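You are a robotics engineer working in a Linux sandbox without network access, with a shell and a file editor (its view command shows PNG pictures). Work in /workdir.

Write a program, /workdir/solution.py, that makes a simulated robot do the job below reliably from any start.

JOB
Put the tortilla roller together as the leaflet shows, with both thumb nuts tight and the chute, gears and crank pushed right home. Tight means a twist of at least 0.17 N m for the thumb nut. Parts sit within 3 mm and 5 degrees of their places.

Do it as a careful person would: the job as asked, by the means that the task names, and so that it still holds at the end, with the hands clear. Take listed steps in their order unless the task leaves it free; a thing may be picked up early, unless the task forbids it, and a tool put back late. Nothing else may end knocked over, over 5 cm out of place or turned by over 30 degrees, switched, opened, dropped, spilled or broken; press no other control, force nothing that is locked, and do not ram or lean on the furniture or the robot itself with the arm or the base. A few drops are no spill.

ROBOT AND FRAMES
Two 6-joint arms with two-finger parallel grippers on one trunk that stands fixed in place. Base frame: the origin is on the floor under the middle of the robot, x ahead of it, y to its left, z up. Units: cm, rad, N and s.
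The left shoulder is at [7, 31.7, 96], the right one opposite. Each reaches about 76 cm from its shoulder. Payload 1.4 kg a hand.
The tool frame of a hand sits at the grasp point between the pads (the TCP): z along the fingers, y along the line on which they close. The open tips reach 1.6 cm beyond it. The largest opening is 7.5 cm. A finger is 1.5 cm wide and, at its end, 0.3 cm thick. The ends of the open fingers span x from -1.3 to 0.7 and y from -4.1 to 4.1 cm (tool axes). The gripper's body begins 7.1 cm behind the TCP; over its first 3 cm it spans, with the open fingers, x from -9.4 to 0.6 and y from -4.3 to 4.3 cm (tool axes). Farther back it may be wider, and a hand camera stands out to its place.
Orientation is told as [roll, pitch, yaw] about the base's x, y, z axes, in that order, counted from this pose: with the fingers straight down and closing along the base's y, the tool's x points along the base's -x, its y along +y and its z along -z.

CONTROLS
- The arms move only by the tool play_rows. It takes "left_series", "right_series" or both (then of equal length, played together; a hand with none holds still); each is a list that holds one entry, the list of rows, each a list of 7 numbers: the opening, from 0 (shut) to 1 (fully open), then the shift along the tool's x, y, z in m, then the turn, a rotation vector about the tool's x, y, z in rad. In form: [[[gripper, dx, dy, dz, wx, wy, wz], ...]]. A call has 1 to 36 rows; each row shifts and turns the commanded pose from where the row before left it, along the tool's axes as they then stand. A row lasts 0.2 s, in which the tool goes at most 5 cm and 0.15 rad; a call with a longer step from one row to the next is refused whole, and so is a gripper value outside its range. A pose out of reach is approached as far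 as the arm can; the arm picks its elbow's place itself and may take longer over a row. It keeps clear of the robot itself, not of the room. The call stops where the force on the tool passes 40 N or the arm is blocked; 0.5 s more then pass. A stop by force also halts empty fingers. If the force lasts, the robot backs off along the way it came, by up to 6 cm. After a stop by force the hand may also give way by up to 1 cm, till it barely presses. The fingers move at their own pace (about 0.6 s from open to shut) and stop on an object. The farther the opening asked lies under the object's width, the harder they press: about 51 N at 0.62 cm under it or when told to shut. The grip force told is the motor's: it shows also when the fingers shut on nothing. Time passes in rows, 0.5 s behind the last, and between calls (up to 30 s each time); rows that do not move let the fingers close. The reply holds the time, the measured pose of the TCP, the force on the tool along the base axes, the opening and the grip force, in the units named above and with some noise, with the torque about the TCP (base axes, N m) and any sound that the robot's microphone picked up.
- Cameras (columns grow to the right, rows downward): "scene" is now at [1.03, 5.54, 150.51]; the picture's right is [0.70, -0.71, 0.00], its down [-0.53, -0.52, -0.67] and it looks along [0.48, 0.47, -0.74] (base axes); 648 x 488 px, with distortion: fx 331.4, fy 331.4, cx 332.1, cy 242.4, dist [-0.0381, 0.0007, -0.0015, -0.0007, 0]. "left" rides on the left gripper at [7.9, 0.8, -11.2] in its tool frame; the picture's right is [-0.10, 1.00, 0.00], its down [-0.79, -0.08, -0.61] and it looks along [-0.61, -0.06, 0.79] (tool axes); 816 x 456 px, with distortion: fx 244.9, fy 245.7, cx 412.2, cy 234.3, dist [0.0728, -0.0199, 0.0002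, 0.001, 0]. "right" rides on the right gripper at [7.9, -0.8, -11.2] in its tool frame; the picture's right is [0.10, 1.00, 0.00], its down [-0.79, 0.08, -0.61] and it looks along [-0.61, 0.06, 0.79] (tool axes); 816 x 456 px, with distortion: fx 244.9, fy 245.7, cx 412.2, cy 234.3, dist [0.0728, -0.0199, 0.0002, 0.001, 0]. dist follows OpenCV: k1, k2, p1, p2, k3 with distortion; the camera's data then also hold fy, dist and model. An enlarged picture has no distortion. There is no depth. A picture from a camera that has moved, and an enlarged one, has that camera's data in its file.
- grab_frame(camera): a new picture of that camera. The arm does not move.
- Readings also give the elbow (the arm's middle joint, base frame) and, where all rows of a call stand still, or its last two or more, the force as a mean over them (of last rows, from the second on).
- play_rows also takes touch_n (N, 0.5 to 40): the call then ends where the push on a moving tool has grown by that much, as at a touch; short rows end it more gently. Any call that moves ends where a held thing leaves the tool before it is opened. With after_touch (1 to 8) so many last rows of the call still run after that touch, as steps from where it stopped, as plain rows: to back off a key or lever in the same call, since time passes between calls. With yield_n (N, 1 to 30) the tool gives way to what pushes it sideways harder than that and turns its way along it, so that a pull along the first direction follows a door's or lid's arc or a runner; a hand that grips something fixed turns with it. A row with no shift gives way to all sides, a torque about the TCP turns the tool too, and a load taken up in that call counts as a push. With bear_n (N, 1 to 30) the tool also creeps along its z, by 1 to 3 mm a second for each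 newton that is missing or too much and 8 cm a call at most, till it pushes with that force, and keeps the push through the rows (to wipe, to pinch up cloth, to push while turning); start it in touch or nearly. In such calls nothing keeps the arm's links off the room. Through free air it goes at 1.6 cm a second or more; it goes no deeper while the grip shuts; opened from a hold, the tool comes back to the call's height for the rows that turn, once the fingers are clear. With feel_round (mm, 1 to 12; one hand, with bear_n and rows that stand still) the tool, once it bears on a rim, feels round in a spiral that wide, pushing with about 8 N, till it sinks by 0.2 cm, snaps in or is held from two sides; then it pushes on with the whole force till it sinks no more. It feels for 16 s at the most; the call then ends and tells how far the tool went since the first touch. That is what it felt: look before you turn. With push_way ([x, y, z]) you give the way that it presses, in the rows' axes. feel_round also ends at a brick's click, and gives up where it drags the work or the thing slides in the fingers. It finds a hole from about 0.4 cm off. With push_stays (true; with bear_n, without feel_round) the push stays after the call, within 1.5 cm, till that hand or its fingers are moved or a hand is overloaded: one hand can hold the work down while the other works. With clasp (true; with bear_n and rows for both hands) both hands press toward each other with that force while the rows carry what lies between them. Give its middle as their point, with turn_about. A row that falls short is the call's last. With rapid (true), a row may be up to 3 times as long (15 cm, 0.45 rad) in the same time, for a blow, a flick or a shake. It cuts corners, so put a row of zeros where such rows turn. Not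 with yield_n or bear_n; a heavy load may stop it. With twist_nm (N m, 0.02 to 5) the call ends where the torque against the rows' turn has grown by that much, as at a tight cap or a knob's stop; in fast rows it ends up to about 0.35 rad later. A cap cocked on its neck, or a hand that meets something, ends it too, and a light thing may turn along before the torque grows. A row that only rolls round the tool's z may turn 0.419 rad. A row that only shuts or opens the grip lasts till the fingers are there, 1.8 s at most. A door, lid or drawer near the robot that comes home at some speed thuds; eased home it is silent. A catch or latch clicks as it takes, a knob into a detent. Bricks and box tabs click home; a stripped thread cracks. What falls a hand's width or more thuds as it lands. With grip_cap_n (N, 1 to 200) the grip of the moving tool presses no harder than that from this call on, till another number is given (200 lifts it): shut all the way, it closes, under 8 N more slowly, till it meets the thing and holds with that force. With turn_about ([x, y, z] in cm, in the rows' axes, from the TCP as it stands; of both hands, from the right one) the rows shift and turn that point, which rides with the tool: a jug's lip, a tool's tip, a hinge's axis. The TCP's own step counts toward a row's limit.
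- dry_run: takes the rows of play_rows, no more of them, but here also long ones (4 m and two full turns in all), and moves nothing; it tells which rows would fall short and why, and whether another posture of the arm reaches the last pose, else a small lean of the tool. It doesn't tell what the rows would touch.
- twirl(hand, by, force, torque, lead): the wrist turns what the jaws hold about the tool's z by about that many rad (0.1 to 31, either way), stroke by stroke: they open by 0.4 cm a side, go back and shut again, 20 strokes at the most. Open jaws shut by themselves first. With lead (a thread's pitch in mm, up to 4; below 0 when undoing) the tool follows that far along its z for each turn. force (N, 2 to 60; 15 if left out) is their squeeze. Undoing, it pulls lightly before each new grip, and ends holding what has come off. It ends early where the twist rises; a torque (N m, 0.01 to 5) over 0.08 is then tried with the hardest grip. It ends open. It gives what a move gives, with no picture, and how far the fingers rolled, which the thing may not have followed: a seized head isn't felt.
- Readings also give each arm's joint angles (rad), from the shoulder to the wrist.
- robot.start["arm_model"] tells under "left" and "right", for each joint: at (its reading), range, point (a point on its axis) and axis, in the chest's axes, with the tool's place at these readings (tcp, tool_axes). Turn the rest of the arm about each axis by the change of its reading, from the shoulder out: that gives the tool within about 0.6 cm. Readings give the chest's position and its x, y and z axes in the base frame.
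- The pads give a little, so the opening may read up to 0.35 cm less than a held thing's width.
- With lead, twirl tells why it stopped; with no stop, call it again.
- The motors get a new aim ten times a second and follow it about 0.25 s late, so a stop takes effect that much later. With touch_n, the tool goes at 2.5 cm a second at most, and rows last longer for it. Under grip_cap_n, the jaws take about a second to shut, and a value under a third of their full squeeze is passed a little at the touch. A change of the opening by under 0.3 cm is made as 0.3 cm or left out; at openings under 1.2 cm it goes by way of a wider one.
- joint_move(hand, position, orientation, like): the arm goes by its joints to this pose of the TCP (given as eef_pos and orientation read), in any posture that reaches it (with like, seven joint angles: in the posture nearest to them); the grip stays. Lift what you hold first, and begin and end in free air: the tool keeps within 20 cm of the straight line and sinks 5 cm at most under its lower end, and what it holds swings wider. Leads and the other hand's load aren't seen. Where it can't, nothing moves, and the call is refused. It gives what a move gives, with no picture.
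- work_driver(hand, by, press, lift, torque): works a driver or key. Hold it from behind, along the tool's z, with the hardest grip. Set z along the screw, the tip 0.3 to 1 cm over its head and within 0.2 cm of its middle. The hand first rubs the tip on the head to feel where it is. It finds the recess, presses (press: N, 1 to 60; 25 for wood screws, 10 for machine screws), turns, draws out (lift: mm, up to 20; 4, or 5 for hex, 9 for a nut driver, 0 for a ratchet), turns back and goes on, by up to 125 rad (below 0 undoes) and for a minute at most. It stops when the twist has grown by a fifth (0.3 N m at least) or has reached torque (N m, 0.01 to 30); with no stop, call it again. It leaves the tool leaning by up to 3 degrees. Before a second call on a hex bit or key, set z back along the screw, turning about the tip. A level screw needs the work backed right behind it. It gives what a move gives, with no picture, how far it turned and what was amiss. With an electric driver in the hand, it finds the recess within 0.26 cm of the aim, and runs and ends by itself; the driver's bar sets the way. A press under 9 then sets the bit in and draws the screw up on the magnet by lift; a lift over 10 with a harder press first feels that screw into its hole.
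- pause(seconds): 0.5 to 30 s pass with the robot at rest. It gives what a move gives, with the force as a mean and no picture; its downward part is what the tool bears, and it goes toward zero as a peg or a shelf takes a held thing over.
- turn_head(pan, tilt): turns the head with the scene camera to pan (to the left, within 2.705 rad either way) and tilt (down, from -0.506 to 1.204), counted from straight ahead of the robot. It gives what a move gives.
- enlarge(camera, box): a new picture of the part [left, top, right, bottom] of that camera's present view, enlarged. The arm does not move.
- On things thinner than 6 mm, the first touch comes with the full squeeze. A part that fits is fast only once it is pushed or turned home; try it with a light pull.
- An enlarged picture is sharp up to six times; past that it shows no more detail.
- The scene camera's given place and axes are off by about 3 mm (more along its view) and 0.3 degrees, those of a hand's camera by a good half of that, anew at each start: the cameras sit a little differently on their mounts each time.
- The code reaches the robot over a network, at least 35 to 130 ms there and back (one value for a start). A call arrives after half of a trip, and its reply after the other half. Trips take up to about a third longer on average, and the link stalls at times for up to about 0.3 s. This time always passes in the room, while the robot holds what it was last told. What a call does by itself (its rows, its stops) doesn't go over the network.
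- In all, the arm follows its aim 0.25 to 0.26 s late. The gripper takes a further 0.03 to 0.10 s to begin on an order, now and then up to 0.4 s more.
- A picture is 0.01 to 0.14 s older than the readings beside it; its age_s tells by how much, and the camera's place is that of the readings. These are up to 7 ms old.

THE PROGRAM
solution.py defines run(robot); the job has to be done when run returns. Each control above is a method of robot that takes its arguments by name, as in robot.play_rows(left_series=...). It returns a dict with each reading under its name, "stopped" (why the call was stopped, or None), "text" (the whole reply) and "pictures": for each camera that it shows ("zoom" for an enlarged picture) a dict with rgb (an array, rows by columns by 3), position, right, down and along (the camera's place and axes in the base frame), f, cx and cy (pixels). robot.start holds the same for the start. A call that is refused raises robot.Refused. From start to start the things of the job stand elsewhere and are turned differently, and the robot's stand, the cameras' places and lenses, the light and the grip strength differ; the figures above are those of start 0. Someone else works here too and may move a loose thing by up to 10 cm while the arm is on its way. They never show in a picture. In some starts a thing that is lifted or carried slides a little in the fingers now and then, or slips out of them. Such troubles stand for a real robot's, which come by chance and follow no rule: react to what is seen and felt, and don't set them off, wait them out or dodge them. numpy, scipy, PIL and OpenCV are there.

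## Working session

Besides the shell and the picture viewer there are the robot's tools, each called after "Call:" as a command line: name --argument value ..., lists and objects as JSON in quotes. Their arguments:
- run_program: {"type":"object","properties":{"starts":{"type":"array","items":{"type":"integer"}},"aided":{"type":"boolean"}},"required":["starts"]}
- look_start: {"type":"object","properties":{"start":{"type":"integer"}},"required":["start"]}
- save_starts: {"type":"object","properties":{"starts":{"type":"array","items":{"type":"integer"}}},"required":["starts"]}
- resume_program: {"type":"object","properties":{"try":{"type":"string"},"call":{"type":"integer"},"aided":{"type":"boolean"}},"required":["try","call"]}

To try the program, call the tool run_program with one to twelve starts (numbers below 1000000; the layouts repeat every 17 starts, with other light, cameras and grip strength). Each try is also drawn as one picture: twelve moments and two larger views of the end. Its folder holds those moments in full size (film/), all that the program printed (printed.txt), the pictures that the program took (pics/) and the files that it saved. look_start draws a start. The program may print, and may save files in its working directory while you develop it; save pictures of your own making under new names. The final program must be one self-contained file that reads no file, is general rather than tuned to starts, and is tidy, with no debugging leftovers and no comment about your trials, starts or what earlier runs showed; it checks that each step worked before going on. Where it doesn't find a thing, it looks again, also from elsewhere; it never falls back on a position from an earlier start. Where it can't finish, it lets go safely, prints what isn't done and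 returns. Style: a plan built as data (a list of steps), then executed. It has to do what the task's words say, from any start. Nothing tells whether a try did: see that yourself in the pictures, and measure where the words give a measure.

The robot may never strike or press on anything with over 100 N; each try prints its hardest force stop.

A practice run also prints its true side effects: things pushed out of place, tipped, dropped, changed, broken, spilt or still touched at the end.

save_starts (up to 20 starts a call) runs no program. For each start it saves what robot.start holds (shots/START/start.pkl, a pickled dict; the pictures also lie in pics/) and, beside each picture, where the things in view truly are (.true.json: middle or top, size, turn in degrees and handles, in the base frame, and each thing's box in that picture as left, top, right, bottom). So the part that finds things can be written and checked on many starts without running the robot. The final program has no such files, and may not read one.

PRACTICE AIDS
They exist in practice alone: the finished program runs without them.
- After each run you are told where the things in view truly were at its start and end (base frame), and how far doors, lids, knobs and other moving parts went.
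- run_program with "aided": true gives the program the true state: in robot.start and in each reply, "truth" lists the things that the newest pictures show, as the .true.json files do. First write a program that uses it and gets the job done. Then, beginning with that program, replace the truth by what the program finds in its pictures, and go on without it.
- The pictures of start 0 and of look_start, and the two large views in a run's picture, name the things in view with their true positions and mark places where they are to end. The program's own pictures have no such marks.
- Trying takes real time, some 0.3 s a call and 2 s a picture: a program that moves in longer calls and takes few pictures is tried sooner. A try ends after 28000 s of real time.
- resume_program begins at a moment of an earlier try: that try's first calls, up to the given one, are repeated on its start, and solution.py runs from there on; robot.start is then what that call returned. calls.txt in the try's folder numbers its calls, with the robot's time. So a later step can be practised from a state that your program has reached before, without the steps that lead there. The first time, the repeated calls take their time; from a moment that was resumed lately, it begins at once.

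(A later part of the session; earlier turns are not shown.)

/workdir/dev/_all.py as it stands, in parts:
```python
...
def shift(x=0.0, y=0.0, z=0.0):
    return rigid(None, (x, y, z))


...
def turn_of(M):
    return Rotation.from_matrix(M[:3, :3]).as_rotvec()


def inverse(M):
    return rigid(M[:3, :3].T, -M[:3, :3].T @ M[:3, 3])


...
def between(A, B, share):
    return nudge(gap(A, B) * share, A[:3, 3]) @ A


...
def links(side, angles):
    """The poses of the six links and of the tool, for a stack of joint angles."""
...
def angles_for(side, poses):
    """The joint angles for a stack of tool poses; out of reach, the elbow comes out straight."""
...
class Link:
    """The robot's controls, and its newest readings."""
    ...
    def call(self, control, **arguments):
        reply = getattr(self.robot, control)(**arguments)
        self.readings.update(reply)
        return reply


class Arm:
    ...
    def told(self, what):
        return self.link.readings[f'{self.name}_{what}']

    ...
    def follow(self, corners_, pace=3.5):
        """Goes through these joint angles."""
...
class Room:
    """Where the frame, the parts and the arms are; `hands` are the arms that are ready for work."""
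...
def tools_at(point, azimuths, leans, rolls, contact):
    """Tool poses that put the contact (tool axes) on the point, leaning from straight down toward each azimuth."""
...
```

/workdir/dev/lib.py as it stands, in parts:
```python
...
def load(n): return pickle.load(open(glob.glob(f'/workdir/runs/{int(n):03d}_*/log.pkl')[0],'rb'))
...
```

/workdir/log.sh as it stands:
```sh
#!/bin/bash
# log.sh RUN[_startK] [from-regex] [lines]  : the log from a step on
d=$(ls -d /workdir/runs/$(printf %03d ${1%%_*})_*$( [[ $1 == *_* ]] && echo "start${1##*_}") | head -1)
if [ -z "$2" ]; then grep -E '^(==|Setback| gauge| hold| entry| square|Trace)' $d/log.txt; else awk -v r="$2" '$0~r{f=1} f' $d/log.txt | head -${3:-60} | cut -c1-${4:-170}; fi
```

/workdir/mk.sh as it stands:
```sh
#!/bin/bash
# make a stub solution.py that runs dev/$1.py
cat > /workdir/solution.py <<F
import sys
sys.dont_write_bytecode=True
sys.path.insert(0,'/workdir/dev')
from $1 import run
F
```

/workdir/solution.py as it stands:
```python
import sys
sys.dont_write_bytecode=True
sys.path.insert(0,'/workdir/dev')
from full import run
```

```bash
cd /workdir; ./log.sh 27; ./log.sh 27 'start a thumb nut on the right' 70; ./log.sh 27 'tighten the left' 50 | grep -v 'grip 2'
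```

```text
== put a bearing bar on the right wall (call 191, t=269, real 0)
 hold bar left cost=1.6 w=1.8 p=[ 18.5 -17.2   2.1] z=[ 0.52  0.56 -0.64] y=[-0.73  0.69  0.01]
 hold bar left cost=1.8 w=1.8 p=[ 18.6 -17.5   2.6] z=[ 0.53  0.56 -0.63] y=[-0.73  0.68 -0.01]
 entry final=True cost=0.0 p=[ 7.7 -1.1 12.4] z=[-0.01  0.76 -0.65] y=[-1. -0.  0.]
 entry final=True cost=0.0 p=[ 7.7 -1.  12.3] z=[-0.    0.82 -0.58] y=[-1.    0.    0.01]
 gauge right wall 0.09
== start a thumb nut on the left stud (call 265, t=358, real 99)
 hold nut left cost=1.1 w=2.3 p=[  1.7 -17.8   2.1] z=[-0.1   0.41 -0.91] y=[-0.97 -0.23 -0.  ]
 hold nut left cost=2.2 w=2.3 p=[  1.7 -18.2   2.5] z=[-0.14  0.43 -0.89] y=[-0.95 -0.31 -0.  ]
 entry final=True cost=0.0 p=[-7.7 -0.6 14.9] z=[ 0.    0.43 -0.9 ] y=[-1.    0.01 -0.  ]
 entry final=True cost=0.0 p=[-7.7 -0.7 15. ] z=[ 0.01  0.43 -0.9 ] y=[-1.    0.01 -0.  ]
 entry final=False cost=0.0 p=[ 11.5 -15.6   2.1] z=[ 0.31  0.3  -0.9 ] y=[-0.7   0.71 -0.  ]
 hold nut left cost=1.1 w=2.3 p=[ 11.8 -15.6   2. ] z=[ 0.13  0.48 -0.87] y=[-0.97  0.26  0.  ]
 hold nut left cost=1.7 w=2.3 p=[ 12.  -16.1   2.4] z=[ 0.12  0.51 -0.85] y=[-0.98  0.22 -0.  ]
 entry final=True cost=0.0 p=[-7.7 -0.7 14.8] z=[ 0.    0.49 -0.87] y=[-1.  0. -0.]
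 gauge left stud 0.76
== tighten the left thumb nut (call 354, t=488, real 265)
 gauge left stud 0.17
== start a thumb nut on the right stud (call 444, t=742, real 472)
 hold nut right cost=1.2 w=2.3 p=[  6.8 -16.5   1.9] z=[-0.64  0.02 -0.77] y=[-0.03 -1.   -0.  ]
 hold nut right cost=2.4 w=2.3 p=[  7.1 -16.5   2. ] z=[-0.66 -0.04 -0.75] y=[ 0.06 -1.    0.  ]
 entry final=True cost=0.0 p=[ 7.9 -0.8 14.7] z=[-0.18  0.62 -0.76] y=[-0.96 -0.27  0.01]
Setback at "start a thumb nut on the right stud": the nut is not in its place.
== end (call 493, t=809, real 551)
== start a thumb nut on the right stud (call 444, t=742, real 472)
 hold nut right cost=1.2 w=2.3 p=[  6.8 -16.5   1.9] z=[-0.64  0.02 -0.77] y=[-0.03 -1.   -0.  ]
   fit#120 frame m=0.67 w=0.62 n=341 d=[ 0.02  0.14 -0.01] [0.8 0.5 0. ] 0.1s
   fit#121 nut m=0.68 w=0.64 n=358 d=[-0.06 -0.31  0.14] [1.2 0.2 5.1] 0.1s
 hold nut right cost=2.4 w=2.3 p=[  7.1 -16.5   2. ] z=[-0.66 -0.04 -0.75] y=[ 0.06 -1.    0.  ]
   fit#122 nut m=0.66 w=0.65 n=413 d=[-0.05  0.17 -0.11] [ 0.1  0.3 -1.1] 0.1s
  grip 2.29
   fit#123 nut m=0.65 w=0.65 n=459 d=[0.02 0.01 0.1 ] [-0.2 -0.3 -0.4] 0.1s
 entry final=True cost=0.0 p=[ 7.9 -0.8 14.7] z=[-0.18  0.62 -0.76] y=[-0.96 -0.27  0.01]
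   fit#124 frame m=0.77 w=0.74 n=469 d=[ 0.   -0.04 -0.1 ] [-0.1 -0.3  0.1] 0.1s
   fit#125 nut m=0.81 w=0.79 n=174 d=[ 0.01  0.02 -0.02] [ 0.4  0.1 -0.4] 0.0s
  at [ 7.76  0.14 15.05] [  0.2   0.5 104.5] True
   fit#126 frame m=0.78 w=0.76 n=456 d=[0.01 0.06 0.13] [ 0.2 -0.2  0. ] 0.1s
   fit#127 nut m=0.82 w=0.80 n=173 d=[ 0.01  0.03 -0.03] [ 0.5  0.1 -0.5] 0.0s
  at [ 7.75 -0.21 14.57] [ -0.3   0.6 105.3] True
   fit#128 frame m=0.74 w=0.69 n=479 d=[-0.03 -0.06 -0.13] [-0.  -0.1  0. ] 0.1s
   fit#129 nut m=0.81 w=0.76 n=174 d=[ 0.06  0.03 -0.04] [ 0.5 -0.1 -0.2] 0.0s
  at [ 7.5   0.21 15.43] [  0.5  -0.4 105.6] True
   fit#130 frame m=0.77 w=0.74 n=468 d=[-0.01 -0.02 -0.  ] [-0.1 -0.   0. ] 0.1s
   fit#131 nut m=0.80 w=0.76 n=174 d=[ 0.02  0.03 -0.03] [ 0.5 -0.  -0.3] 0.0s
  at [ 7.66  0.07 15.08] [ -0.    0.1 104.9] True
   fit#132 frame m=0.77 w=0.75 n=453 d=[-0.   -0.    0.01] [-0. -0. -0.] 0.0s
   fit#133 nut m=0.81 w=0.80 n=174 d=[ 0.02  0.03 -0.03] [ 0.6 -0.  -0.3] 0.1s
  at [ 7.66  0.07 15.08] [  0.1   0.1 104.9] True
   fit#134 frame m=0.77 w=0.76 n=488 d=[ 0.02  0.   -0.02] [ 0.1 -0.   0.1] 0.1s
   fit#135 nut m=0.83 w=0.78 n=166 d=[ 0.11  0.04 -0.05] [ 0.3 -0.2 -0.1] 0.0s
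  at [ 7.74  0.   13.71] [ -0.4  -0.1 105.3] True
   fit#136 frame m=0.76 w=0.75 n=487 d=[-0.01 -0.02  0.01] [-0.  -0.1 -0. ] 0.1s
   fit#137 nut m=0.83 w=0.80 n=166 d=[ 0.04  0.03 -0.03] [ 0.5 -0.  -0.4] 0.0s
  at [ 7.77 -0.11 13.79] [ -0.4   0.5 104.4] True
   fit#138 frame m=0.77 w=0.77 n=467 d=[0.   0.01 0.02] [ 0.1 -0.1 -0. ] 0.1s
   fit#139 nut m=0.84 w=0.82 n=167 d=[ 0.04  0.03 -0.03] [ 0.5  0.1 -0.3] 0.0s
  at [ 7.76 -0.05 13.83] [ -0.2   0.1 105.1] True
   NOTE 487 ['the right tool went since the first touch: [0.14, 0.3, -0.66]']
   fit#140 frame m=0.62 w=0.60 n=498 d=[-0.38  0.28 -0.42] [0.  0.5 0.5] 0.1s
   fit#141 nut m=0.78 w=0.76 n=100 d=[-0.02  0.02  0.05] [-1.1  6.1 -0.2] 0.0s
  at [ 6.93  0.76 13.03] [  1.2  -1.  102.7] True
  let go [ 6.95  0.58 12.84] [ 0.6 -1.1 80.9]
   fit#142 frame m=0.77 w=0.71 n=501 d=[ 0.02  0.01 -0.  ] [-0.  0.  0.] 0.1s
   fit#143 nut m=0.34 w=0.23 n=109 d=[ 0.01  0.12 -0.04] [-0.1  0.   0. ] 0.0s
   fit#144 nut m=0.34 w=0.23 n=109 d=[0.05 0.13 0.48] [-0.   0.1  0. ] 0.0s
   fit#145 nut m=0.34 w=0.24 n=109 d=[0.02 0.12 0.05] [-0.   0.1  0. ] 0.0s
   fit#146 nut m=0.34 w=0.24 n=108 d=[-0.01  0.13 -0.35] [-0. -0.  0.] 0.0s
   fit#147 nut m=0.33 w=0.27 n=109 d=[0.03 0.17 0.32] [-0.1 -0.   0. ] 0.0s
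   fit#148 nut m=0.33 w=0.28 n=109 d=[-0.01  0.18 -0.1 ] [-0.1 -0.   0. ] 0.0s
Setback at "start a thumb nut on the right stud": the nut is not in its place.
== end (call 493, t=809, real 551)
{'play_rows': 460, 'n_play_rows': 226, 'enlarge': 72, 'n_enlarge': 77, 'grab_frame': 1, 'n_grab_frame': 1} cpu 21
== tighten the left thumb nut (call 354, t=488, real 265)
   fit#105 frame m=0.76 w=0.72 n=525 d=[-0.02  0.37 -0.19] [ 1.1  0.  -0.3] 0.1s
   fit#106 nut m=0.50 w=0.35 n=441 d=[-0.17 -0.19  0.11] [ 1.1 -0.5 -0. ] 0.1s
   fit#107 frame m=0.74 w=0.72 n=585 d=[-0.08  0.16 -0.16] [ 1.  -0.2 -0.5] 0.1s
   fit#108 nut m=0.59 w=0.49 n=405 d=[-0.14 -0.1  -0.1 ] [ 1.  -0.6  0. ] 0.1s
   fit#109 frame m=0.75 w=0.72 n=598 d=[-0.01  0.11 -0.02] [ 0.8 -0.3 -0.4] 0.1s
   fit#110 nut m=0.60 w=0.51 n=408 d=[-0.12 -0.1  -0.03] [ 1.  -0.6 -0. ] 0.1s
   fit#111 frame m=0.75 w=0.71 n=591 d=[-0.08  0.08 -0.12] [ 0.8 -0.1 -0.5] 0.1s
   fit#112 nut m=0.59 w=0.45 n=407 d=[-0.13 -0.1   0.  ] [ 1.1 -0.6  0. ] 0.1s
   call435 left {'twist_nm': 0.27} p=[53.78, 16.01, 88.49] f=[0.3, 0.1, -0.1] tq=[0.09, -0.11, -0.1] o=2.27 g=53.4 stopped in row 15 (left hand): the torque grew by the a
   call440 left {'twist_nm': 0.35100000000000003} p=[54.07, 15.13, 88.36] f=[-4.4, 2.1, 0.5] tq=[0.09, 0.12, -0.12] o=2.25 g=53.3 stopped in row 4 (left hand): the torque
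   fit#113 frame m=0.78 w=0.71 n=504 d=[-0.01 -0.   -0.  ] [-0. -0. -0.] 0.1s
   fit#114 nut m=0.76 w=0.68 n=105 d=[-0.06  0.1  -0.05] [ 0.1 -0.6 -0. ] 0.0s
   fit#115 nut m=0.76 w=0.67 n=105 d=[-0.05  0.1   0.08] [ 0.2 -0.6 -0. ] 0.0s
   fit#116 nut m=0.76 w=0.68 n=105 d=[-0.09  0.09 -0.32] [ 0.2 -0.6 -0. ] 0.0s
   fit#117 nut m=0.76 w=0.68 n=105 d=[-0.12  0.07 -0.73] [ 0.2 -0.7 -0. ] 0.0s
   fit#118 nut m=0.50 w=0.42 n=106 d=[-0.02  0.07 -0.22] [-0.  0. -0.] 0.0s
   fit#119 nut m=0.50 w=0.42 n=106 d=[-0.05  0.06 -0.62] [-0. -0. -0.] 0.0s
 gauge left stud 0.17
== start a thumb nut on the right stud (call 444, t=742, real 472)
 hold nut right cost=1.2 w=2.3 p=[  6.8 -16.5   1.9] z=[-0.64  0.02 -0.77] y=[-0.03 -1.   -0.  ]
   fit#120 frame m=0.67 w=0.62 n=341 d=[ 0.02  0.14 -0.01] [0.8 0.5 0. ] 0.1s
   fit#121 nut m=0.68 w=0.64 n=358 d=[-0.06 -0.31  0.14] [1.2 0.2 5.1] 0.1s
 hold nut right cost=2.4 w=2.3 p=[  7.1 -16.5   2. ] z=[-0.66 -0.04 -0.75] y=[ 0.06 -1.    0.  ]
   fit#122 nut m=0.66 w=0.65 n=413 d=[-0.05  0.17 -0.11] [ 0.1  0.3 -1.1] 0.1s
   fit#123 nut m=0.65 w=0.65 n=459 d=[0.02 0.01 0.1 ] [-0.2 -0.3 -0.4] 0.1s
 entry final=True cost=0.0 p=[ 7.9 -0.8 14.7] z=[-0.18  0.62 -0.76] y=[-0.96 -0.27  0.01]
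   fit#124 frame m=0.77 w=0.74 n=469 d=[ 0.   -0.04 -0.1 ] [-0.1 -0.3  0.1] 0.1s
   fit#125 nut m=0.81 w=0.79 n=174 d=[ 0.01  0.02 -0.02] [ 0.4  0.1 -0.4] 0.0s
  at [ 7.76  0.14 15.05] [  0.2   0.5 104.5] True
   fit#126 frame m=0.78 w=0.76 n=456 d=[0.01 0.06 0.13] [ 0.2 -0.2  0. ] 0.1s
   fit#127 nut m=0.82 w=0.80 n=173 d=[ 0.01  0.03 -0.03] [ 0.5  0.1 -0.5] 0.0s
  at [ 7.75 -0.21 14.57] [ -0.3   0.6 105.3] True
   fit#128 frame m=0.74 w=0.69 n=479 d=[-0.03 -0.06 -0.13] [-0.  -0.1  0. ] 0.1s
```

```bash
cd /workdir; awk '/right wall \(call/{f=1} /tighten the left/{f=0} f' runs/027_start4/log.txt | grep -E '^(==|  at|  led|  pressed|   NOTE|   call| entry|  let)' | cut -c1-230; sed -n 484,490p runs/027_start4/calls.txt
```

```text
== put a bearing bar on the right wall (call 191, t=269, real 0)
 entry final=True cost=0.0 p=[ 7.7 -1.1 12.4] z=[-0.01  0.76 -0.65] y=[-1. -0.  0.]
  at [ 7.54  0.08 13.7 ] [-0.3 -0.3  0.3] True
  at [ 7.77  0.02 13.82] [-0.4 -0.   0.2] True
  at [ 7.77  0.02 13.83] [-0.4  0.1  0.3] True
  at [ 7.67  0.06 12.95] [ 0.1 -0.6  0.4] True
  at [ 7.64  0.09 12.73] [ 0.2  0.  -0.1] True
  at [ 7.76  0.06 12.9 ] [ 0.2 -0.2 -0.1] True
  led [ 7.69  0.08 11.66] [ 0.5 -0.1  0.1] f=[ 0.4  0.1 -0.1]
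   NOTE 224 ['the left tool went since the first touch: [-0.16, 0.09, -0.03]']
  pressed [ 7.9   0.02 10.6 ] [ 9.3 -7.5 -0.5] f=[ 8.2 -5.2  3.9]
  at [ 7.98  0.02 10.95] [ 4.2 -7.2 -0.8] True
 entry final=True cost=0.0 p=[ 7.7 -1.  12.3] z=[-0.    0.82 -0.58] y=[-1.    0.    0.01]
  at [ 7.23 -0.79 12.91] [-2.2  1.7 -1. ] True
  at [ 7.69  0.2  14.07] [ 0.2 -0.5  0.2] True
  at [ 7.71 -0.06 13.79] [ 0.2  0.6 -0.3] False
  at [ 7.7  -0.06 13.79] [ 0.2  0.6 -0.3] False
  at [ 7.7  -0.06 13.79] [ 0.2  0.6 -0.3] False
  at [ 7.6  -0.01 12.61] [-0.1  0.3 -0.2] True
  at [ 7.79  0.1  13.  ] [ 0.1 -0.2 -0.1] True
  at [ 7.73  0.09 12.85] [-0.1 -0.1  0. ] True
  led [ 7.72  0.06 11.43] [ 0.1 -0.1  0. ] f=[ 0.7 -0.6  0.6]
  at [ 7.8   0.12 10.63] [ 2.9  0.1 -0.3] True
  let go [ 7.8   0.12 10.63] [ 2.9  0.1 -0.3]
== start a thumb nut on the left stud (call 265, t=358, real 99)
 entry final=True cost=0.0 p=[-7.7 -0.6 14.9] z=[ 0.    0.43 -0.9 ] y=[-1.    0.01 -0.  ]
  at [-7.86 -0.08 14.99] [  0.1   0.2 -89.5] True
  at [-7.62 -0.04 14.87] [ -0.4  -0.1 -90. ] True
  at [-7.62  0.02 14.95] [  0.5  -0.4 -90.2] True
  at [-7.63  0.03 14.95] [  0.4  -0.4 -90.1] True
  at [-7.72 -0.08 13.74] [ -0.4   0.1 -90. ] True
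  at [-7.66  0.01 13.99] [  0.2  -0.1 -90.1] True
  at [-7.72  0.04 13.93] [ -0.1   0.1 -90. ] True
   NOTE 294 ['the left tool went since the first touch: [0.01, -0.03, -0.04]']
  at [-7.66  0.32 13.64] [  3.3   3.2 -88.5] True
 entry final=True cost=0.0 p=[-7.7 -0.7 15. ] z=[ 0.01  0.43 -0.9 ] y=[-1.    0.01 -0.  ]
  at [-7.6  -0.13 15.08] [  0.3  -0.3 -90.2] True
  at [-7.68  0.03 14.96] [ -0.2   0.2 -90. ] True
  at [-7.67  0.01 14.94] [ -0.2   0.1 -89.9] True
  at [-7.73 -0.14 13.93] [ -0.1   0.4 -90. ] True
  at [-7.72 -0.01 13.8 ] [ -0.1  -0.2 -89.9] True
  at [-7.69  0.02 14.03] [  0.2   0.1 -90. ] True
   NOTE 319 ['the left tool went since the first touch: [0.0, -0.03, -0.04]']
  at [-7.65  0.27 13.61] [  3.6   3.1 -89.4] True
 entry final=False cost=0.0 p=[ 11.5 -15.6   2.1] z=[ 0.31  0.3  -0.9 ] y=[-0.7   0.71 -0.  ]
  let go [ 12.05 -14.95   0.27] [  -0.1   -0.2 -135. ]
 entry final=True cost=0.0 p=[-7.7 -0.7 14.8] z=[ 0.    0.49 -0.87] y=[-1.  0. -0.]
  at [-7.86 -0.19 14.44] [-0.4  0.1 90.3] True
  at [-7.64 -0.03 14.93] [-0.2  0.  89.7] True
  at [-7.63 -0.03 14.93] [-0.3  0.1 89.7] True
  at [-7.7  -0.01 13.92] [-0.  -0.2 90.1] True
  at [-7.8  -0.11 12.98] [ 1.3 -1.2 90.1] True
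  let go [-7.85 -0.08 12.99] [ 0.8 -1.2 61.9]
484 779.7 s play_rows
485 780.6 s play_rows
486 783.2 s play_rows
487 800.2 s play_rows
488 800.4 s enlarge
489 802.0 s play_rows
490 803.3 s play_rows
```

```bash
cd /workdir; cat > dev/x14.py <<'E'
from run import *
@guarded
def run(robot):
    room=Room(Link(robot)); out={}
    for a in room.arms:
        T=tools_at(np.array([46,34*a.side,92.]),[0],[.55],[0],np.zeros(3))[0]
        a.follow([a.angles,angles_for(a.side,T)])
    cmd={a.name:a.reading for a in room.arms}; q0={a.name:angles_for(a.side,a.reading) for a in room.arms}; qc=np.zeros(6); log=[]
    seq=[.03]+[-.002]*7+[-.012]+[.002]*7+[.012,-.006,.006,-.004,.004,-.03,.03]
    for d in seq:
        rows={}
        for a in room.arms:
            A,B=links(a.side,q0[a.name]+qc)[-1],links(a.side,q0[a.name]+qc+d)[-1]; n=1 if abs(d)<.01 else 4
            rows[a.name+'_series']=[[[1.,*map(float,(S:=inverse(between(A,B,k/n))@between(A,B,(k+1)/n))[:3,3]/100),*map(float,turn_of(S))] for k in range(n)]]
        room.link.call('play_rows',**rows); qc=qc+d
        log.append([qc[0],*np.concatenate([angles_for(a.side,a.reading)-q0[a.name]-qc for a in room.arms])])
    pickle.dump(np.array(log),open('log.pkl','wb'))
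E
./mk.sh x14
```

```text
(no output)
```

Call:
run_program --starts '[1,4,9]' --aided true

```text
start 1: the program ran to its end; ended at 28 s after 25 calls; force stops 0; side effects: none; picture: runs/028_start1/film.png
truly, at the start (base frame, cm): tortilla chute middle [59.4, -10.7, 76.9], turned -92.0 degrees; plain roller middle [64.6, 35.9, 76.8], turned -87.0 degrees; forming roller middle [57.4, 35.1, 76.8], turned -87.0 degrees; bearing bar middle [69.0, 6.9, 75.0], turned -161.0 degrees; bearing bar middle [36.7, 12.9, 75.0], turned -118.0 degrees; roller gear middle [47.0, 42.5, 76.8], turned -55.0 degrees; roller gear middle [36.5, 26.2, 76.0], turned -37.0 degrees; roller crank middle [38.6, -25.3, 75.1], turned -92.0 degrees; dough hopper middle [54.3, -29.0, 77.9], turned -119.0 degrees; thumb nut middle [37.8, 6.0, 74.8], turned -88.0 degrees; thumb nut middle [41.1, -8.3, 74.8], turned 109.0 degrees; drying board middle [57.2, 35.3, 74.7], turned -87.0 degrees
truly, at the end (base frame, cm): tortilla chute middle [59.4, -10.7, 76.9], turned -92.0 degrees; plain roller middle [64.6, 35.9, 76.8], turned -87.0 degrees; forming roller middle [57.4, 35.1, 76.8], turned -87.0 degrees; bearing bar middle [69.0, 6.9, 75.0], turned -161.0 degrees; bearing bar middle [36.7, 12.9, 75.0], turned -118.0 degrees; roller gear middle [47.0, 42.5, 76.8], turned -55.0 degrees; roller gear middle [36.5, 26.2, 76.0], turned -37.0 degrees; roller crank middle [38.6, -25.3, 75.1], turned -92.0 degrees; dough hopper middle [54.3, -29.0, 77.9], turned -119.0 degrees; thumb nut middle [37.8, 6.0, 74.8], turned -88.0 degrees; thumb nut middle [41.1, -8.3, 74.8], turned 109.0 degrees; drying board middle [57.2, 35.3, 74.7], turned -87.0 degrees

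start 4: the program ran to its end; ended at 29 s after 25 calls; force stops 0; side effects: none; picture: runs/028_start4/film.png
truly, at the start (base frame, cm): tortilla chute middle [57.0, -10.9, 76.9], turned -78.0 degrees; plain roller middle [60.1, 36.4, 76.8], turned -77.0 degrees; forming roller middle [53.2, 34.3, 76.8], turned -77.0 degrees; bearing bar middle [35.6, 17.8, 75.0], turned -171.0 degrees; bearing bar middle [37.9, -11.1, 75.0], turned 47.0 degrees; roller gear middle [44.2, 52.5, 76.1], turned -1.0 degrees; roller gear middle [45.5, 34.9, 76.8], turned 70.0 degrees; roller crank middle [40.3, -20.3, 75.1], turned -81.0 degrees; dough hopper middle [62.4, -29.6, 77.9], turned 179.0 degrees; thumb nut middle [37.2, 6.4, 74.8], turned -78.0 degrees; thumb nut middle [38.1, 2.0, 74.8], turned -18.0 degrees; drying board middle [52.9, 34.5, 74.7], turned -77.0 degrees
truly, at the end (base frame, cm): tortilla chute middle [57.0, -10.9, 76.9], turned -78.0 degrees; plain roller middle [60.1, 36.4, 76.8], turned -77.0 degrees; forming roller middle [53.2, 34.3, 76.8], turned -77.0 degrees; bearing bar middle [35.6, 17.8, 75.0], turned -171.0 degrees; bearing bar middle [37.9, -11.1, 75.0], turned 47.0 degrees; roller gear middle [44.2, 52.5, 76.1], turned -1.0 degrees; roller gear middle [45.5, 34.9, 76.8], turned 70.0 degrees; roller crank middle [40.3, -20.3, 75.1], turned -81.0 degrees; dough hopper middle [62.4, -29.6, 77.9], turned 179.0 degrees; thumb nut middle [37.2, 6.4, 74.8], turned -78.0 degrees; thumb nut middle [38.1, 2.0, 74.8], turned -18.0 degrees; drying board middle [52.9, 34.5, 74.7], turned -77.0 degrees; tortilla roller leaflet middle [80.8, 16.2, 87.3], turned -80.0 degrees

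start 9: the program ran to its end; ended at 28 s after 25 calls; force stops 0; side effects: none; picture: runs/028_start9/film.png
truly, at the start (base frame, cm): tortilla chute middle [62.7, -9.8, 76.9], turned -173.0 degrees; plain roller middle [56.3, 40.9, 76.8], turned -89.0 degrees; forming roller middle [49.6, 34.6, 76.8], turned -88.0 degrees; bearing bar middle [37.8, 2.6, 75.0], turned 57.0 degrees; bearing bar middle [36.1, -23.7, 75.0], turned -48.0 degrees; roller gear middle [34.9, 45.1, 76.0], turned 76.0 degrees; roller gear middle [42.3, 31.1, 76.8], turned -88.0 degrees; roller crank middle [37.2, -14.0, 75.1], turned -74.0 degrees; dough hopper middle [61.6, -28.9, 77.9], turned 106.0 degrees; thumb nut middle [39.0, 19.8, 74.8], turned 134.0 degrees; thumb nut middle [40.7, 12.3, 74.8], turned 152.0 degrees; drying board middle [49.4, 34.8, 74.7], turned -88.0 degrees
truly, at the end (base frame, cm): tortilla chute middle [62.7, -9.8, 76.9], turned -173.0 degrees; plain roller middle [56.3, 40.9, 76.8], turned -89.0 degrees; forming roller middle [49.6, 34.6, 76.8], turned -88.0 degrees; bearing bar middle [37.8, 2.6, 75.0], turned 57.0 degrees; bearing bar middle [36.1, -23.7, 75.0], turned -48.0 degrees; roller gear middle [34.9, 45.1, 76.0], turned 76.0 degrees; roller gear middle [42.3, 31.1, 76.8], turned -88.0 degrees; roller crank middle [37.2, -14.0, 75.1], turned -74.0 degrees; dough hopper middle [61.6, -28.9, 77.9], turned 106.0 degrees; thumb nut middle [39.0, 19.8, 74.8], turned 134.0 degrees; thumb nut middle [40.7, 12.3, 74.8], turned 152.0 degrees; drying board middle [49.4, 34.8, 74.7], turned -88.0 degrees; tortilla roller leaflet middle [82.7, 14.7, 87.3], turned -87.0 degrees
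```

```bash
cd /workdir; python - <<'E'
import pickle,numpy as np
np.set_printoptions(linewidth=200,precision=1,suppress=True)
L=[pickle.load(open(f'runs/028_start{k}/log.pkl','rb'))*1000 for k in (1,4,9)]
for i in range(len(L[0])):
    print(f'{L[0][i,0]:4.0f} |',' | '.join(' '.join(f'{x:4.1f}' for x in (l[i,c]-(l[-1,c]+l[-2,c])/2)) for l,c in ((L[0],slice(1,7)),(L[1],slice(1,7)),(L[1],slice(7,13)),(L[2],slice(1,7)))))
E
```

```text
  30 | -3.2 -0.1  0.1 -3.4 -3.9 -3.8 | -6.7 -3.1 -0.4 -5.3 -7.5 -4.5 | -0.1  3.7 -6.4  1.5  1.1 -0.1 | -1.2 -0.6 -2.9  1.4 -8.0 -2.3
  28 | -1.8  0.8 -0.8 -1.0  0.2 -0.8 | -3.8  1.0 -3.9  0.1 -6.0 -3.5 |  1.1  5.5 -10.3  7.6  3.5  3.1 | -0.5  5.2 -6.2  3.8 -6.5 -1.6
  26 | -1.5 -0.6  7.3 -7.3 -0.9 -0.7 | -4.8  4.6 -9.2  5.8 -4.3 -2.6 |  1.8  0.7  0.2  1.1  4.0  3.3 | -0.1  4.2 -2.4  1.9 -4.6  0.5
  24 |  0.4 -2.3  6.8 -6.0  1.4  1.7 | -2.6  2.2 -1.4 -0.9 -3.2 -0.9 |  2.5  4.8 -7.5  5.5  5.9  6.0 |  0.2 -0.5  0.7  1.5 -2.5  2.2
  22 |  2.6  0.4  0.4 -2.3  4.7  4.4 | -3.6 -0.7 -1.2  0.7 -1.2 -1.1 |  0.8  2.9 -1.8  1.2  2.9 -0.3 |  0.2  1.5 -1.2  2.3 -0.8  2.1
  20 |  1.9 -2.7  7.8 -5.9  4.6  4.5 | -3.2  4.4 -6.7  4.9  0.2 -0.7 |  3.9  1.0  1.0  0.1  6.5  2.0 |  1.6  2.1  0.4  1.6 -0.8 -1.1
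  18 |  0.3 -1.4  7.9 -9.1  2.5 -3.4 | -1.3  0.7 -0.3  1.2  2.7 -3.6 | -1.7  1.4  0.1  2.5 -3.1  2.0 |  2.0  0.9  2.0  0.6 -3.4 -0.1
  16 |  2.0  1.2  4.1 -2.7  5.4  0.1 | -3.8  1.3 -0.2 -1.5 -3.1 -1.7 |  1.2  0.7  1.2  2.8  1.9  6.8 |  1.1  3.5  1.5 -0.5 -1.2  0.8
   4 |  4.1  3.0 -1.2  0.5  8.9  3.7 | -3.5  3.0 -5.7  1.6 -1.9 -2.2 | -0.8  2.1 -6.1  9.8 -0.6  3.9 | -1.1  2.4 -1.2  0.2 -3.0 -0.3
   6 |  2.3 -1.1  5.1 -7.8  6.6  1.0 | -3.9  0.0 -2.1 -0.7 -1.6 -2.6 | -2.1 -1.3  1.2 -0.1 -1.3  2.6 | -2.1 -2.2  3.7 -3.9 -2.7 -1.3
   8 |  3.1 -0.3 -0.2 -2.0  6.2  0.2 | -5.1  1.7 -7.7  4.2 -4.4 -4.3 | -0.5 -1.0 -3.8  1.5 -2.2  1.8 | -2.0 -0.0 -3.4  0.1 -5.2 -2.9
  10 |  1.5 -2.3  7.1 -10.4  4.1 -1.3 | -6.3  0.1 -1.3 -3.5 -4.8 -6.3 | -0.3 -2.0 -3.6  3.3 -3.5 -0.4 | -1.4 -1.3 -4.6  1.8 -6.4 -2.3
  12 |  1.0  1.1  2.9 -6.7  0.9 -3.1 | -6.9  0.8 -5.0  2.4 -8.6 -7.4 |  0.6 -1.9  1.0 -0.5 -4.8 -1.1 | -1.3 -3.3  1.7 -2.6 -9.0 -3.9
  14 |  2.1 -3.1 10.6 -13.0  0.0 -2.3 | -6.2 -0.6  0.4 -4.3 -8.6 -6.9 | -0.2  0.1 -0.9  2.1 -3.0  1.9 |  2.2 -3.3  0.0 -2.0 -3.2 -5.1
  16 | -1.1 -2.8  5.6 -7.3 -3.3 -4.9 | -1.8  1.6 -6.1  2.9 -2.9 -8.8 | -1.1 -3.0  6.7 -5.5 -4.2  0.7 | -0.1 -1.8 -2.2  0.8 -5.9 -2.6
  18 | -2.3 -5.0 11.6 -15.1 -5.1 -6.0 | -3.3  1.7 -7.4  6.4 -4.2 -3.7 | -1.1 -2.6  1.9  0.0 -7.6 -1.7 | -1.7 -3.7 -1.4  0.9 -7.3 -3.9
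  30 |  1.9 -2.2  2.2 -3.5  1.6 -1.1 | -4.8 -1.0 -3.2 -3.6 -7.5 -8.2 |  2.6  2.1 -4.0  3.8 -0.1 -3.2 | -0.4  2.0 -6.2  4.4 -5.1 -5.9
  24 |  3.7 -1.4  9.6 -8.0  6.4  2.0 | -2.2  1.5 -3.9  1.4 -1.8 -4.2 |  2.2  4.4 -0.8  1.4  4.7  1.3 | -3.1 -1.0  2.0  0.9 -8.0 -2.5
  30 |  0.1 -5.8  8.1 -9.1  0.3 -4.7 | -5.7  0.1 -6.0  0.1 -7.6 -9.7 |  1.3 -4.3  6.5 -7.2 -0.3 -2.3 | -2.4 -3.4  4.3 -3.8 -4.8 -6.1
  26 |  3.3 -1.5  5.3 -5.6  4.7 -0.0 | -2.3  2.7 -5.0  1.2 -5.0 -6.7 |  1.8  1.6  2.0 -1.5  2.6  0.6 |  2.1 -0.2  1.7  1.7  0.2 -2.0
  30 |  1.5 -3.1  3.0 -6.5  1.4 -2.5 | -3.6 -1.4 -3.3 -1.1 -7.1 -8.7 |  2.4 -1.4  2.7 -4.5  2.3 -1.4 | -1.5 -1.2  0.2  0.3 -4.6 -5.2
  -0 | -0.4  2.7 -1.5  3.8  2.0  0.7 |  0.7 -1.7  5.0 -2.6  1.8  0.5 |  0.3  0.0  1.6  1.3  1.9  3.8 |  2.6  1.2  0.9  0.5  4.6  3.6
  30 |  0.4 -2.7  1.5 -3.8 -2.0 -0.7 | -0.7  1.7 -5.0  2.6 -1.8 -0.5 | -0.3 -0.0 -1.6 -1.3 -1.9 -3.8 | -2.6 -1.2 -0.9 -0.5 -4.6 -3.6
```

```bash
cd /workdir; grep -v fit# runs/021_start1/printed.txt | cut -c1-220 | tail -42; cat dev/x1.py | head -30
```

```text
   call3 left {} p=[55.91, 21.57, 82.93] f=[1.5, -0.2, -2.0] tq=[-0.01, 0.0, 0.03] o=1.48 g=0.0  
gear [-10.097   2.135   9.478]
   call6 left {} p=[56.01, 19.72, 83.2] f=[1.7, -0.2, -1.7] tq=[0.01, -0.01, -0.03] o=1.48 g=0.0  
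   call7 left {} p=[55.9, 19.71, 83.01] f=[0.0, 0.1, 0.6] tq=[-0.02, 0.03, -0.06] o=1.48 g=0.0  
   call8 left {} p=[55.97, 19.95, 83.07] f=[1.1, 0.1, -3.2] tq=[0.03, -0.1, 0.03] o=1.48 g=0.0  
   call9 left {'bear_n': 3} p=[56.03, 18.66, 82.96] f=[-0.6, 0.6, 1.1] tq=[-0.02, 0.03, 0.0] o=1.48 g=0.1  
3 [-10.338   2.213   9.436]
gear [-9.533  2.133  9.459]
   call12 left {'bear_n': 6} p=[56.29, 18.36, 82.83] f=[-2.2, 5.6, 1.6] tq=[-0.05, -0.06, 0.01] o=1.48 g=0.1  
6 [-10.159   2.537   9.298]
gear [-9.52   2.134  9.466]
   call15 left {'bear_n': 10} p=[56.45, 18.15, 82.74] f=[-5.9, 10.0, 3.6] tq=[-0.04, 0.11, -0.35] o=1.48 g=0.0  
10 [-10.11    2.784   9.192]
gear [-9.52   2.134  9.466]
   call18 left {'bear_n': 16} p=[56.63, 18.12, 82.63] f=[-8.0, 16.6, 7.0] tq=[-0.07, 0.21, -0.66] o=1.45 g=0.0  
16 [-10.12    3.01    9.056]
gear [-9.52   2.134  9.466]
   call21 left {'bear_n': 24} p=[56.7, 18.09, 82.6] f=[-13.1, 26.2, 8.8] tq=[-0.26, 0.24, -1.27] o=1.45 g=0.0  
24 [-10.167   3.14    8.991]
gear [-9.52   2.134  9.466]
Traceback (most recent call last):
  File "/workdir/dev/run.py", line 47, in run
    try: f(robot)
         ~^^^^^^^
  File "/workdir/dev/x12.py", line 23, in run
    a.bear(inward,n,8); print(n,(inverse(F)@a.pose@shift(.6,0,1.45))[:3,3]); see()
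    ~~~~~~^^^^^^^^^^^^
  File "/workdir/dev/_all.py", line 911, in bear
    return self.link.call('play_rows', **{self.name + '_series': [[[self.asked / WIDEST] + [0.0] * 6] * rows]}, bear_n=force,
           ~~~~~~~~~~~~~~^^^^^^^^^^^^^^^^^^^^^^^^^^^^^^^^^^^^^^^^^^^^^^^^^^^^^^^^^^^^^^^^^^^^^^^^^^^^^^^^^^^^^^^^^^^^^^^^^^^^
  File "/workdir/dev/run.py", line 20, in call_logged
    r=_call(self,control,**a); CALLS[0]+=1
  File "/workdir/dev/_all.py", line 722, in call
    reply = getattr(self.robot, control)(**arguments)
Refused: 32 is not a number from 1 to 30
from run import *
@guarded
def run(robot):
    room=setup(robot); F=room.frame
    part=room.parts[0]
    entries=[Entry([F@shift(0,y,z) for y,z in((-14.9,3),(-10,3),(-6.5,2.6),(-6.5,BASE_TOP))])]
    c,e=pick(room,part,chooser(room,part,entries)); a=c.arm
    c.bring(e.poses[0]); c.align(e.poses[0],.1); VERB[0]=1
    a.glide(c.tool_for(e.poses[1]),.5,touch_n=12); c.measure(); print(rel(room,c.pose))
    a.glide(c.tool_for(e.poses[2]),.5,touch_n=12); a.glide(c.tool_for(e.poses[3]),.3,touch_n=8); c.measure(); print(rel(room,c.pose)); c.let_go()
    refit(room,a,part,(.2,.3,.2),.02); print(rel(room,part.pose))
    snap(room,'chute')
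    a.grip(0)
    T=tools_at(moved(part.pose,(0,-5.5,.95)),[heading(F)+np.pi/2],[55*DEG],[0],np.array([.6,0,1.55]))[0][0]
    travel(room,a,angles_for(a.side,T@shift(z=-3))); a.glide(T,.5)
    for k in range(14):
        a.glide(shift(*F[:3,1]*.5-Z*.03)@a.pose,.25)
        if k%2: 
            v=room.scene(part.corners(2),[part]); v.blocked_by.append((FRAME,F)); part.pose=Fit(CHUTE,part.pose,[v],leeway(F,(.1,1,.05),.01,F)).pose; print(rel(room,part.pose))
        if norm(a.force)>30: break
    a.glide(a.pose@shift(z=-4),1); snap(room,'chute2')
```

```bash
cd /workdir; f=$(grep -l zeros runs/*/printed.txt); echo $f; grep -v fit# $f | cut -c1-220 | tail -32
```

```text
runs/009_start1/printed.txt
True [ 0.041 -0.209  0.131  0.001  0.     0.003  0.009 -0.013  0.012 -0.02   0.021 -0.045  0.005 -0.007]
True [ 0.204 -0.449  0.075 -0.005  0.     0.007 -0.002  0.005 -0.006  0.01   0.006  0.006  0.005 -0.001]
== snap cal after call 22
zeros [ 0.  -0.1  0.1] [ 0.  -0.1  0.1] [ 0.  -0.1  0.1] [ 0.  -0.1  0.2] [ 0.  -0.1  0.2] [ 0.1 -0.1  0.2]
zeros x6 [ 0.1 -0.2  0.2] [ 0.1 -0.2  0.2] [ 0.1 -0.2  0.2] [ 0.2 -0.2  0.1]
pause [ 0.2 -0.2  0.1] [ 0.2 -0.2  0.1] [ 0.2 -0.2  0.1] [ 0.2 -0.2  0.1]
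[1. 0. 0.] 0.4mm [ 0.6  0.5 -0.4] [ 0.7  0.  -1. ] [ 2.  -0.2 -0.9] [ 2.1 -0.2 -0.7] [ 3.1 -0.7 -0.2] [ 3.1 -0.4 -0.2]
[-1. -0. -0.] 0.4mm [ 3.  -0.9 -0.5] [ 1.9 -1.  -1.7] [ 1.9 -0.5 -1.5] [ 1.5 -0.9 -1.9] [ 1.4 -1.3 -1.7] [ 0.4 -1.6 -1.4]
[0. 1. 0.] 0.4mm [-0.1 -1.  -1.3] [ 0.1 -0.3 -1.6] [ 0.1  0.4 -1.3] [ 0.1  0.4 -1.3] [-0.5  1.  -1.5] [-0.4  1.5 -1.7]
[-0. -1. -0.] 0.4mm [ 0.6  1.  -0.6] [ 0.4  0.8 -0.2] [ 0.7  0.3 -0.6] [ 0.6 -0.2 -0.5] [ 0.6 -0.7 -0.4] [ 0.7 -0.7 -0.3]
[0. 0. 1.] 0.4mm [ 0.7 -0.7 -0.3] [ 0.7 -0.7 -0.3] [ 1.7 -1.4  0.2] [ 1.9 -1.1  0.6] [ 1.9 -1.1  0.6] [ 2.  -0.7  1. ]
[-0. -0. -1.] 0.4mm [ 1.8 -1.1  1.5] [ 0.5 -0.9 -0.2] [ 0.5 -0.9 -0.2] [-0.3 -1.1 -1.1] [ 0.2 -0.3 -1.8] [ 0.2 -0.2 -1.7]
[1. 0. 0.] 2mm [ 3.2 -1.1  0.1] [ 5.  -1.  -0.6] [ 7.5 -1.4 -0.4]
     true [ 7.  -3.5 -0.5]
[-1. -0. -0.] 2mm [ 5.  -1.  -2.9] [ 2.3 -1.1 -2.5] [ 0.1 -0.8 -2.3]
     true [-0.  -1.2 -2.8]
[0. 1. 0.] 2mm [ 0.2  1.  -2.3] [-0.2  3.7 -1.9] [-0.5  5.  -1.9]
     true [-1.5  2.6 -1.8]
[-0. -1. -0.] 2mm [-0.4  4.  -1.7] [ 0.5  2.3 -1. ] [ 1.1 -0.2 -0.7]
     true [ 1.2 -0.1 -0.8]
[0. 0. 1.] 2mm [ 0.9 -0.9  0.6] [ 0.8 -1.6  2.5] [-0.5 -1.7  3.5]
     true [-0.3 -1.6  3. ]
[-0. -0. -1.] 2mm [ 0.4 -1.7  3.7] [-0.1 -1.5  1. ] [ 0.5 -1.  -0.2]
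     true [ 0.4 -2.   0.1]
```

```bash
cd /workdir; sed -n '292,295p;317,320p;222,225p' runs/027_start4/calls.txt | tr '\n' ';'; cat > dev/x14.py <<'E'
from run import *
@guarded
def run(robot):
    room=Room(Link(robot)); out={}
    for a in room.arms:
        T=tools_at(np.array([50,34*a.side,94.]),[0],[.6],[0],np.zeros(3))[0]
        a.follow([a.angles,angles_for(a.side,T)])
    cmd={a.name:a.reading for a in room.arms}; log=[]; rng=np.random.default_rng(0)
    def go(tag,f,n=1,rest=0):
        rows={}
        for a in room.arms:
            A=cmd[a.name]; B=cmd[a.name]=f(a,A)
            rows[a.name+'_series']=[[[1.,*map(float,(S:=inverse(between(A,B,k/n))@between(A,B,(k+1)/n))[:3,3]/100),*map(float,turn_of(S))] for k in range(n)]+[[1.]+[0.]*6]*rest]
        room.link.call('play_rows',**rows); log.append((tag,[(cmd[a.name],a.reading,a.told('joint angles')) for a in room.arms]))
    go('0',lambda a,A:shift(z=-1)@A,3)
    for k in range(8): go('A',lambda a,A:shift(z=-.001)@A)
    for k in range(16): go('B',lambda a,A:shift(z=-.1)@A)
    for k in range(16): go('C',lambda a,A:shift(z=(-1)**k)@A,3)
    for k in range(12): go('E',lambda a,A:shift(z=(-1)**k)@A,3,3)
    q={a.name:angles_for(a.side,cmd[a.name]) for a in room.arms}; qc=np.zeros(6)
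    for k in range(36):
        qc=qc+np.where(rng.random(6)<.5-qc*15,1,-1)*.016
        go('D',lambda a,A:links(a.side,q[a.name]+qc)[-1],3)
    pickle.dump(log,open('log.pkl','wb'))
E
```

```text
222 300.8 s play_rows;223 302.9 s play_rows;224 319.9 s play_rows;225 321.4 s play_rows;292 386.0 s enlarge;293 388.8 s play_rows;294 405.8 s play_rows;295 406.0 s enlarge;317 423.1 s play_rows;318 425.8 s play_rows;319 442.8 s play_rows;320 442.9 s enlarge;
```

Call:
run_program --starts '[1,4]' --aided true

```text
start 1: the program ran to its end; ended at 114 s after 91 calls; force stops 0; side effects: none; picture: runs/029_start1/film.png
truly, at the start (base frame, cm): tortilla chute middle [59.4, -10.7, 76.9], turned -92.0 degrees; plain roller middle [64.6, 35.9, 76.8], turned -87.0 degrees; forming roller middle [57.4, 35.1, 76.8], turned -87.0 degrees; bearing bar middle [69.0, 6.9, 75.0], turned -161.0 degrees; bearing bar middle [36.7, 12.9, 75.0], turned -118.0 degrees; roller gear middle [47.0, 42.5, 76.8], turned -55.0 degrees; roller gear middle [36.5, 26.2, 76.0], turned -37.0 degrees; roller crank middle [38.6, -25.3, 75.1], turned -92.0 degrees; dough hopper middle [54.3, -29.0, 77.9], turned -119.0 degrees; thumb nut middle [37.8, 6.0, 74.8], turned -88.0 degrees; thumb nut middle [41.1, -8.3, 74.8], turned 109.0 degrees; drying board middle [57.2, 35.3, 74.7], turned -87.0 degrees
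truly, at the end (base frame, cm): tortilla chute middle [59.4, -10.7, 76.9], turned -92.0 degrees; plain roller middle [64.6, 35.9, 76.8], turned -87.0 degrees; forming roller middle [57.4, 35.1, 76.8], turned -87.0 degrees; bearing bar middle [69.0, 6.9, 75.0], turned -161.0 degrees; bearing bar middle [36.7, 12.9, 75.0], turned -118.0 degrees; roller gear middle [47.0, 42.5, 76.8], turned -55.0 degrees; roller gear middle [36.5, 26.2, 76.0], turned -37.0 degrees; roller crank middle [38.6, -25.3, 75.1], turned -92.0 degrees; dough hopper middle [54.3, -29.0, 77.9], turned -119.0 degrees; thumb nut middle [37.8, 6.0, 74.8], turned -88.0 degrees; thumb nut middle [41.1, -8.3, 74.8], turned 109.0 degrees; drying board middle [57.2, 35.3, 74.7], turned -87.0 degrees; tortilla roller leaflet middle [85.2, 12.1, 87.3], turned -93.0 degrees

start 4: the program ran to its end; ended at 115 s after 91 calls; force stops 0; side effects: none; picture: runs/029_start4/film.png
truly, at the start (base frame, cm): tortilla chute middle [57.0, -10.9, 76.9], turned -78.0 degrees; plain roller middle [60.1, 36.4, 76.8], turned -77.0 degrees; forming roller middle [53.2, 34.3, 76.8], turned -77.0 degrees; bearing bar middle [35.6, 17.8, 75.0], turned -171.0 degrees; bearing bar middle [37.9, -11.1, 75.0], turned 47.0 degrees; roller gear middle [44.2, 52.5, 76.1], turned -1.0 degrees; roller gear middle [45.5, 34.9, 76.8], turned 70.0 degrees; roller crank middle [40.3, -20.3, 75.1], turned -81.0 degrees; dough hopper middle [62.4, -29.6, 77.9], turned 179.0 degrees; thumb nut middle [37.2, 6.4, 74.8], turned -78.0 degrees; thumb nut middle [38.1, 2.0, 74.8], turned -18.0 degrees; drying board middle [52.9, 34.5, 74.7], turned -77.0 degrees
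truly, at the end (base frame, cm): tortilla chute middle [57.0, -10.9, 76.9], turned -78.0 degrees; plain roller middle [60.1, 36.4, 76.8], turned -77.0 degrees; forming roller middle [53.2, 34.3, 76.8], turned -77.0 degrees; bearing bar middle [35.6, 17.8, 75.0], turned -171.0 degrees; bearing bar middle [37.9, -11.1, 75.0], turned 47.0 degrees; roller gear middle [44.2, 52.5, 76.1], turned -1.0 degrees; roller gear middle [45.5, 34.9, 76.8], turned 70.0 degrees; roller crank middle [40.3, -20.3, 75.1], turned -81.0 degrees; dough hopper middle [62.4, -29.6, 77.9], turned 179.0 degrees; thumb nut middle [37.2, 6.4, 74.8], turned -78.0 degrees; thumb nut middle [38.1, 2.0, 74.8], turned -18.0 degrees; drying board middle [52.9, 34.5, 74.7], turned -77.0 degrees; tortilla roller leaflet middle [80.8, 16.2, 87.3], turned -80.0 degrees
```

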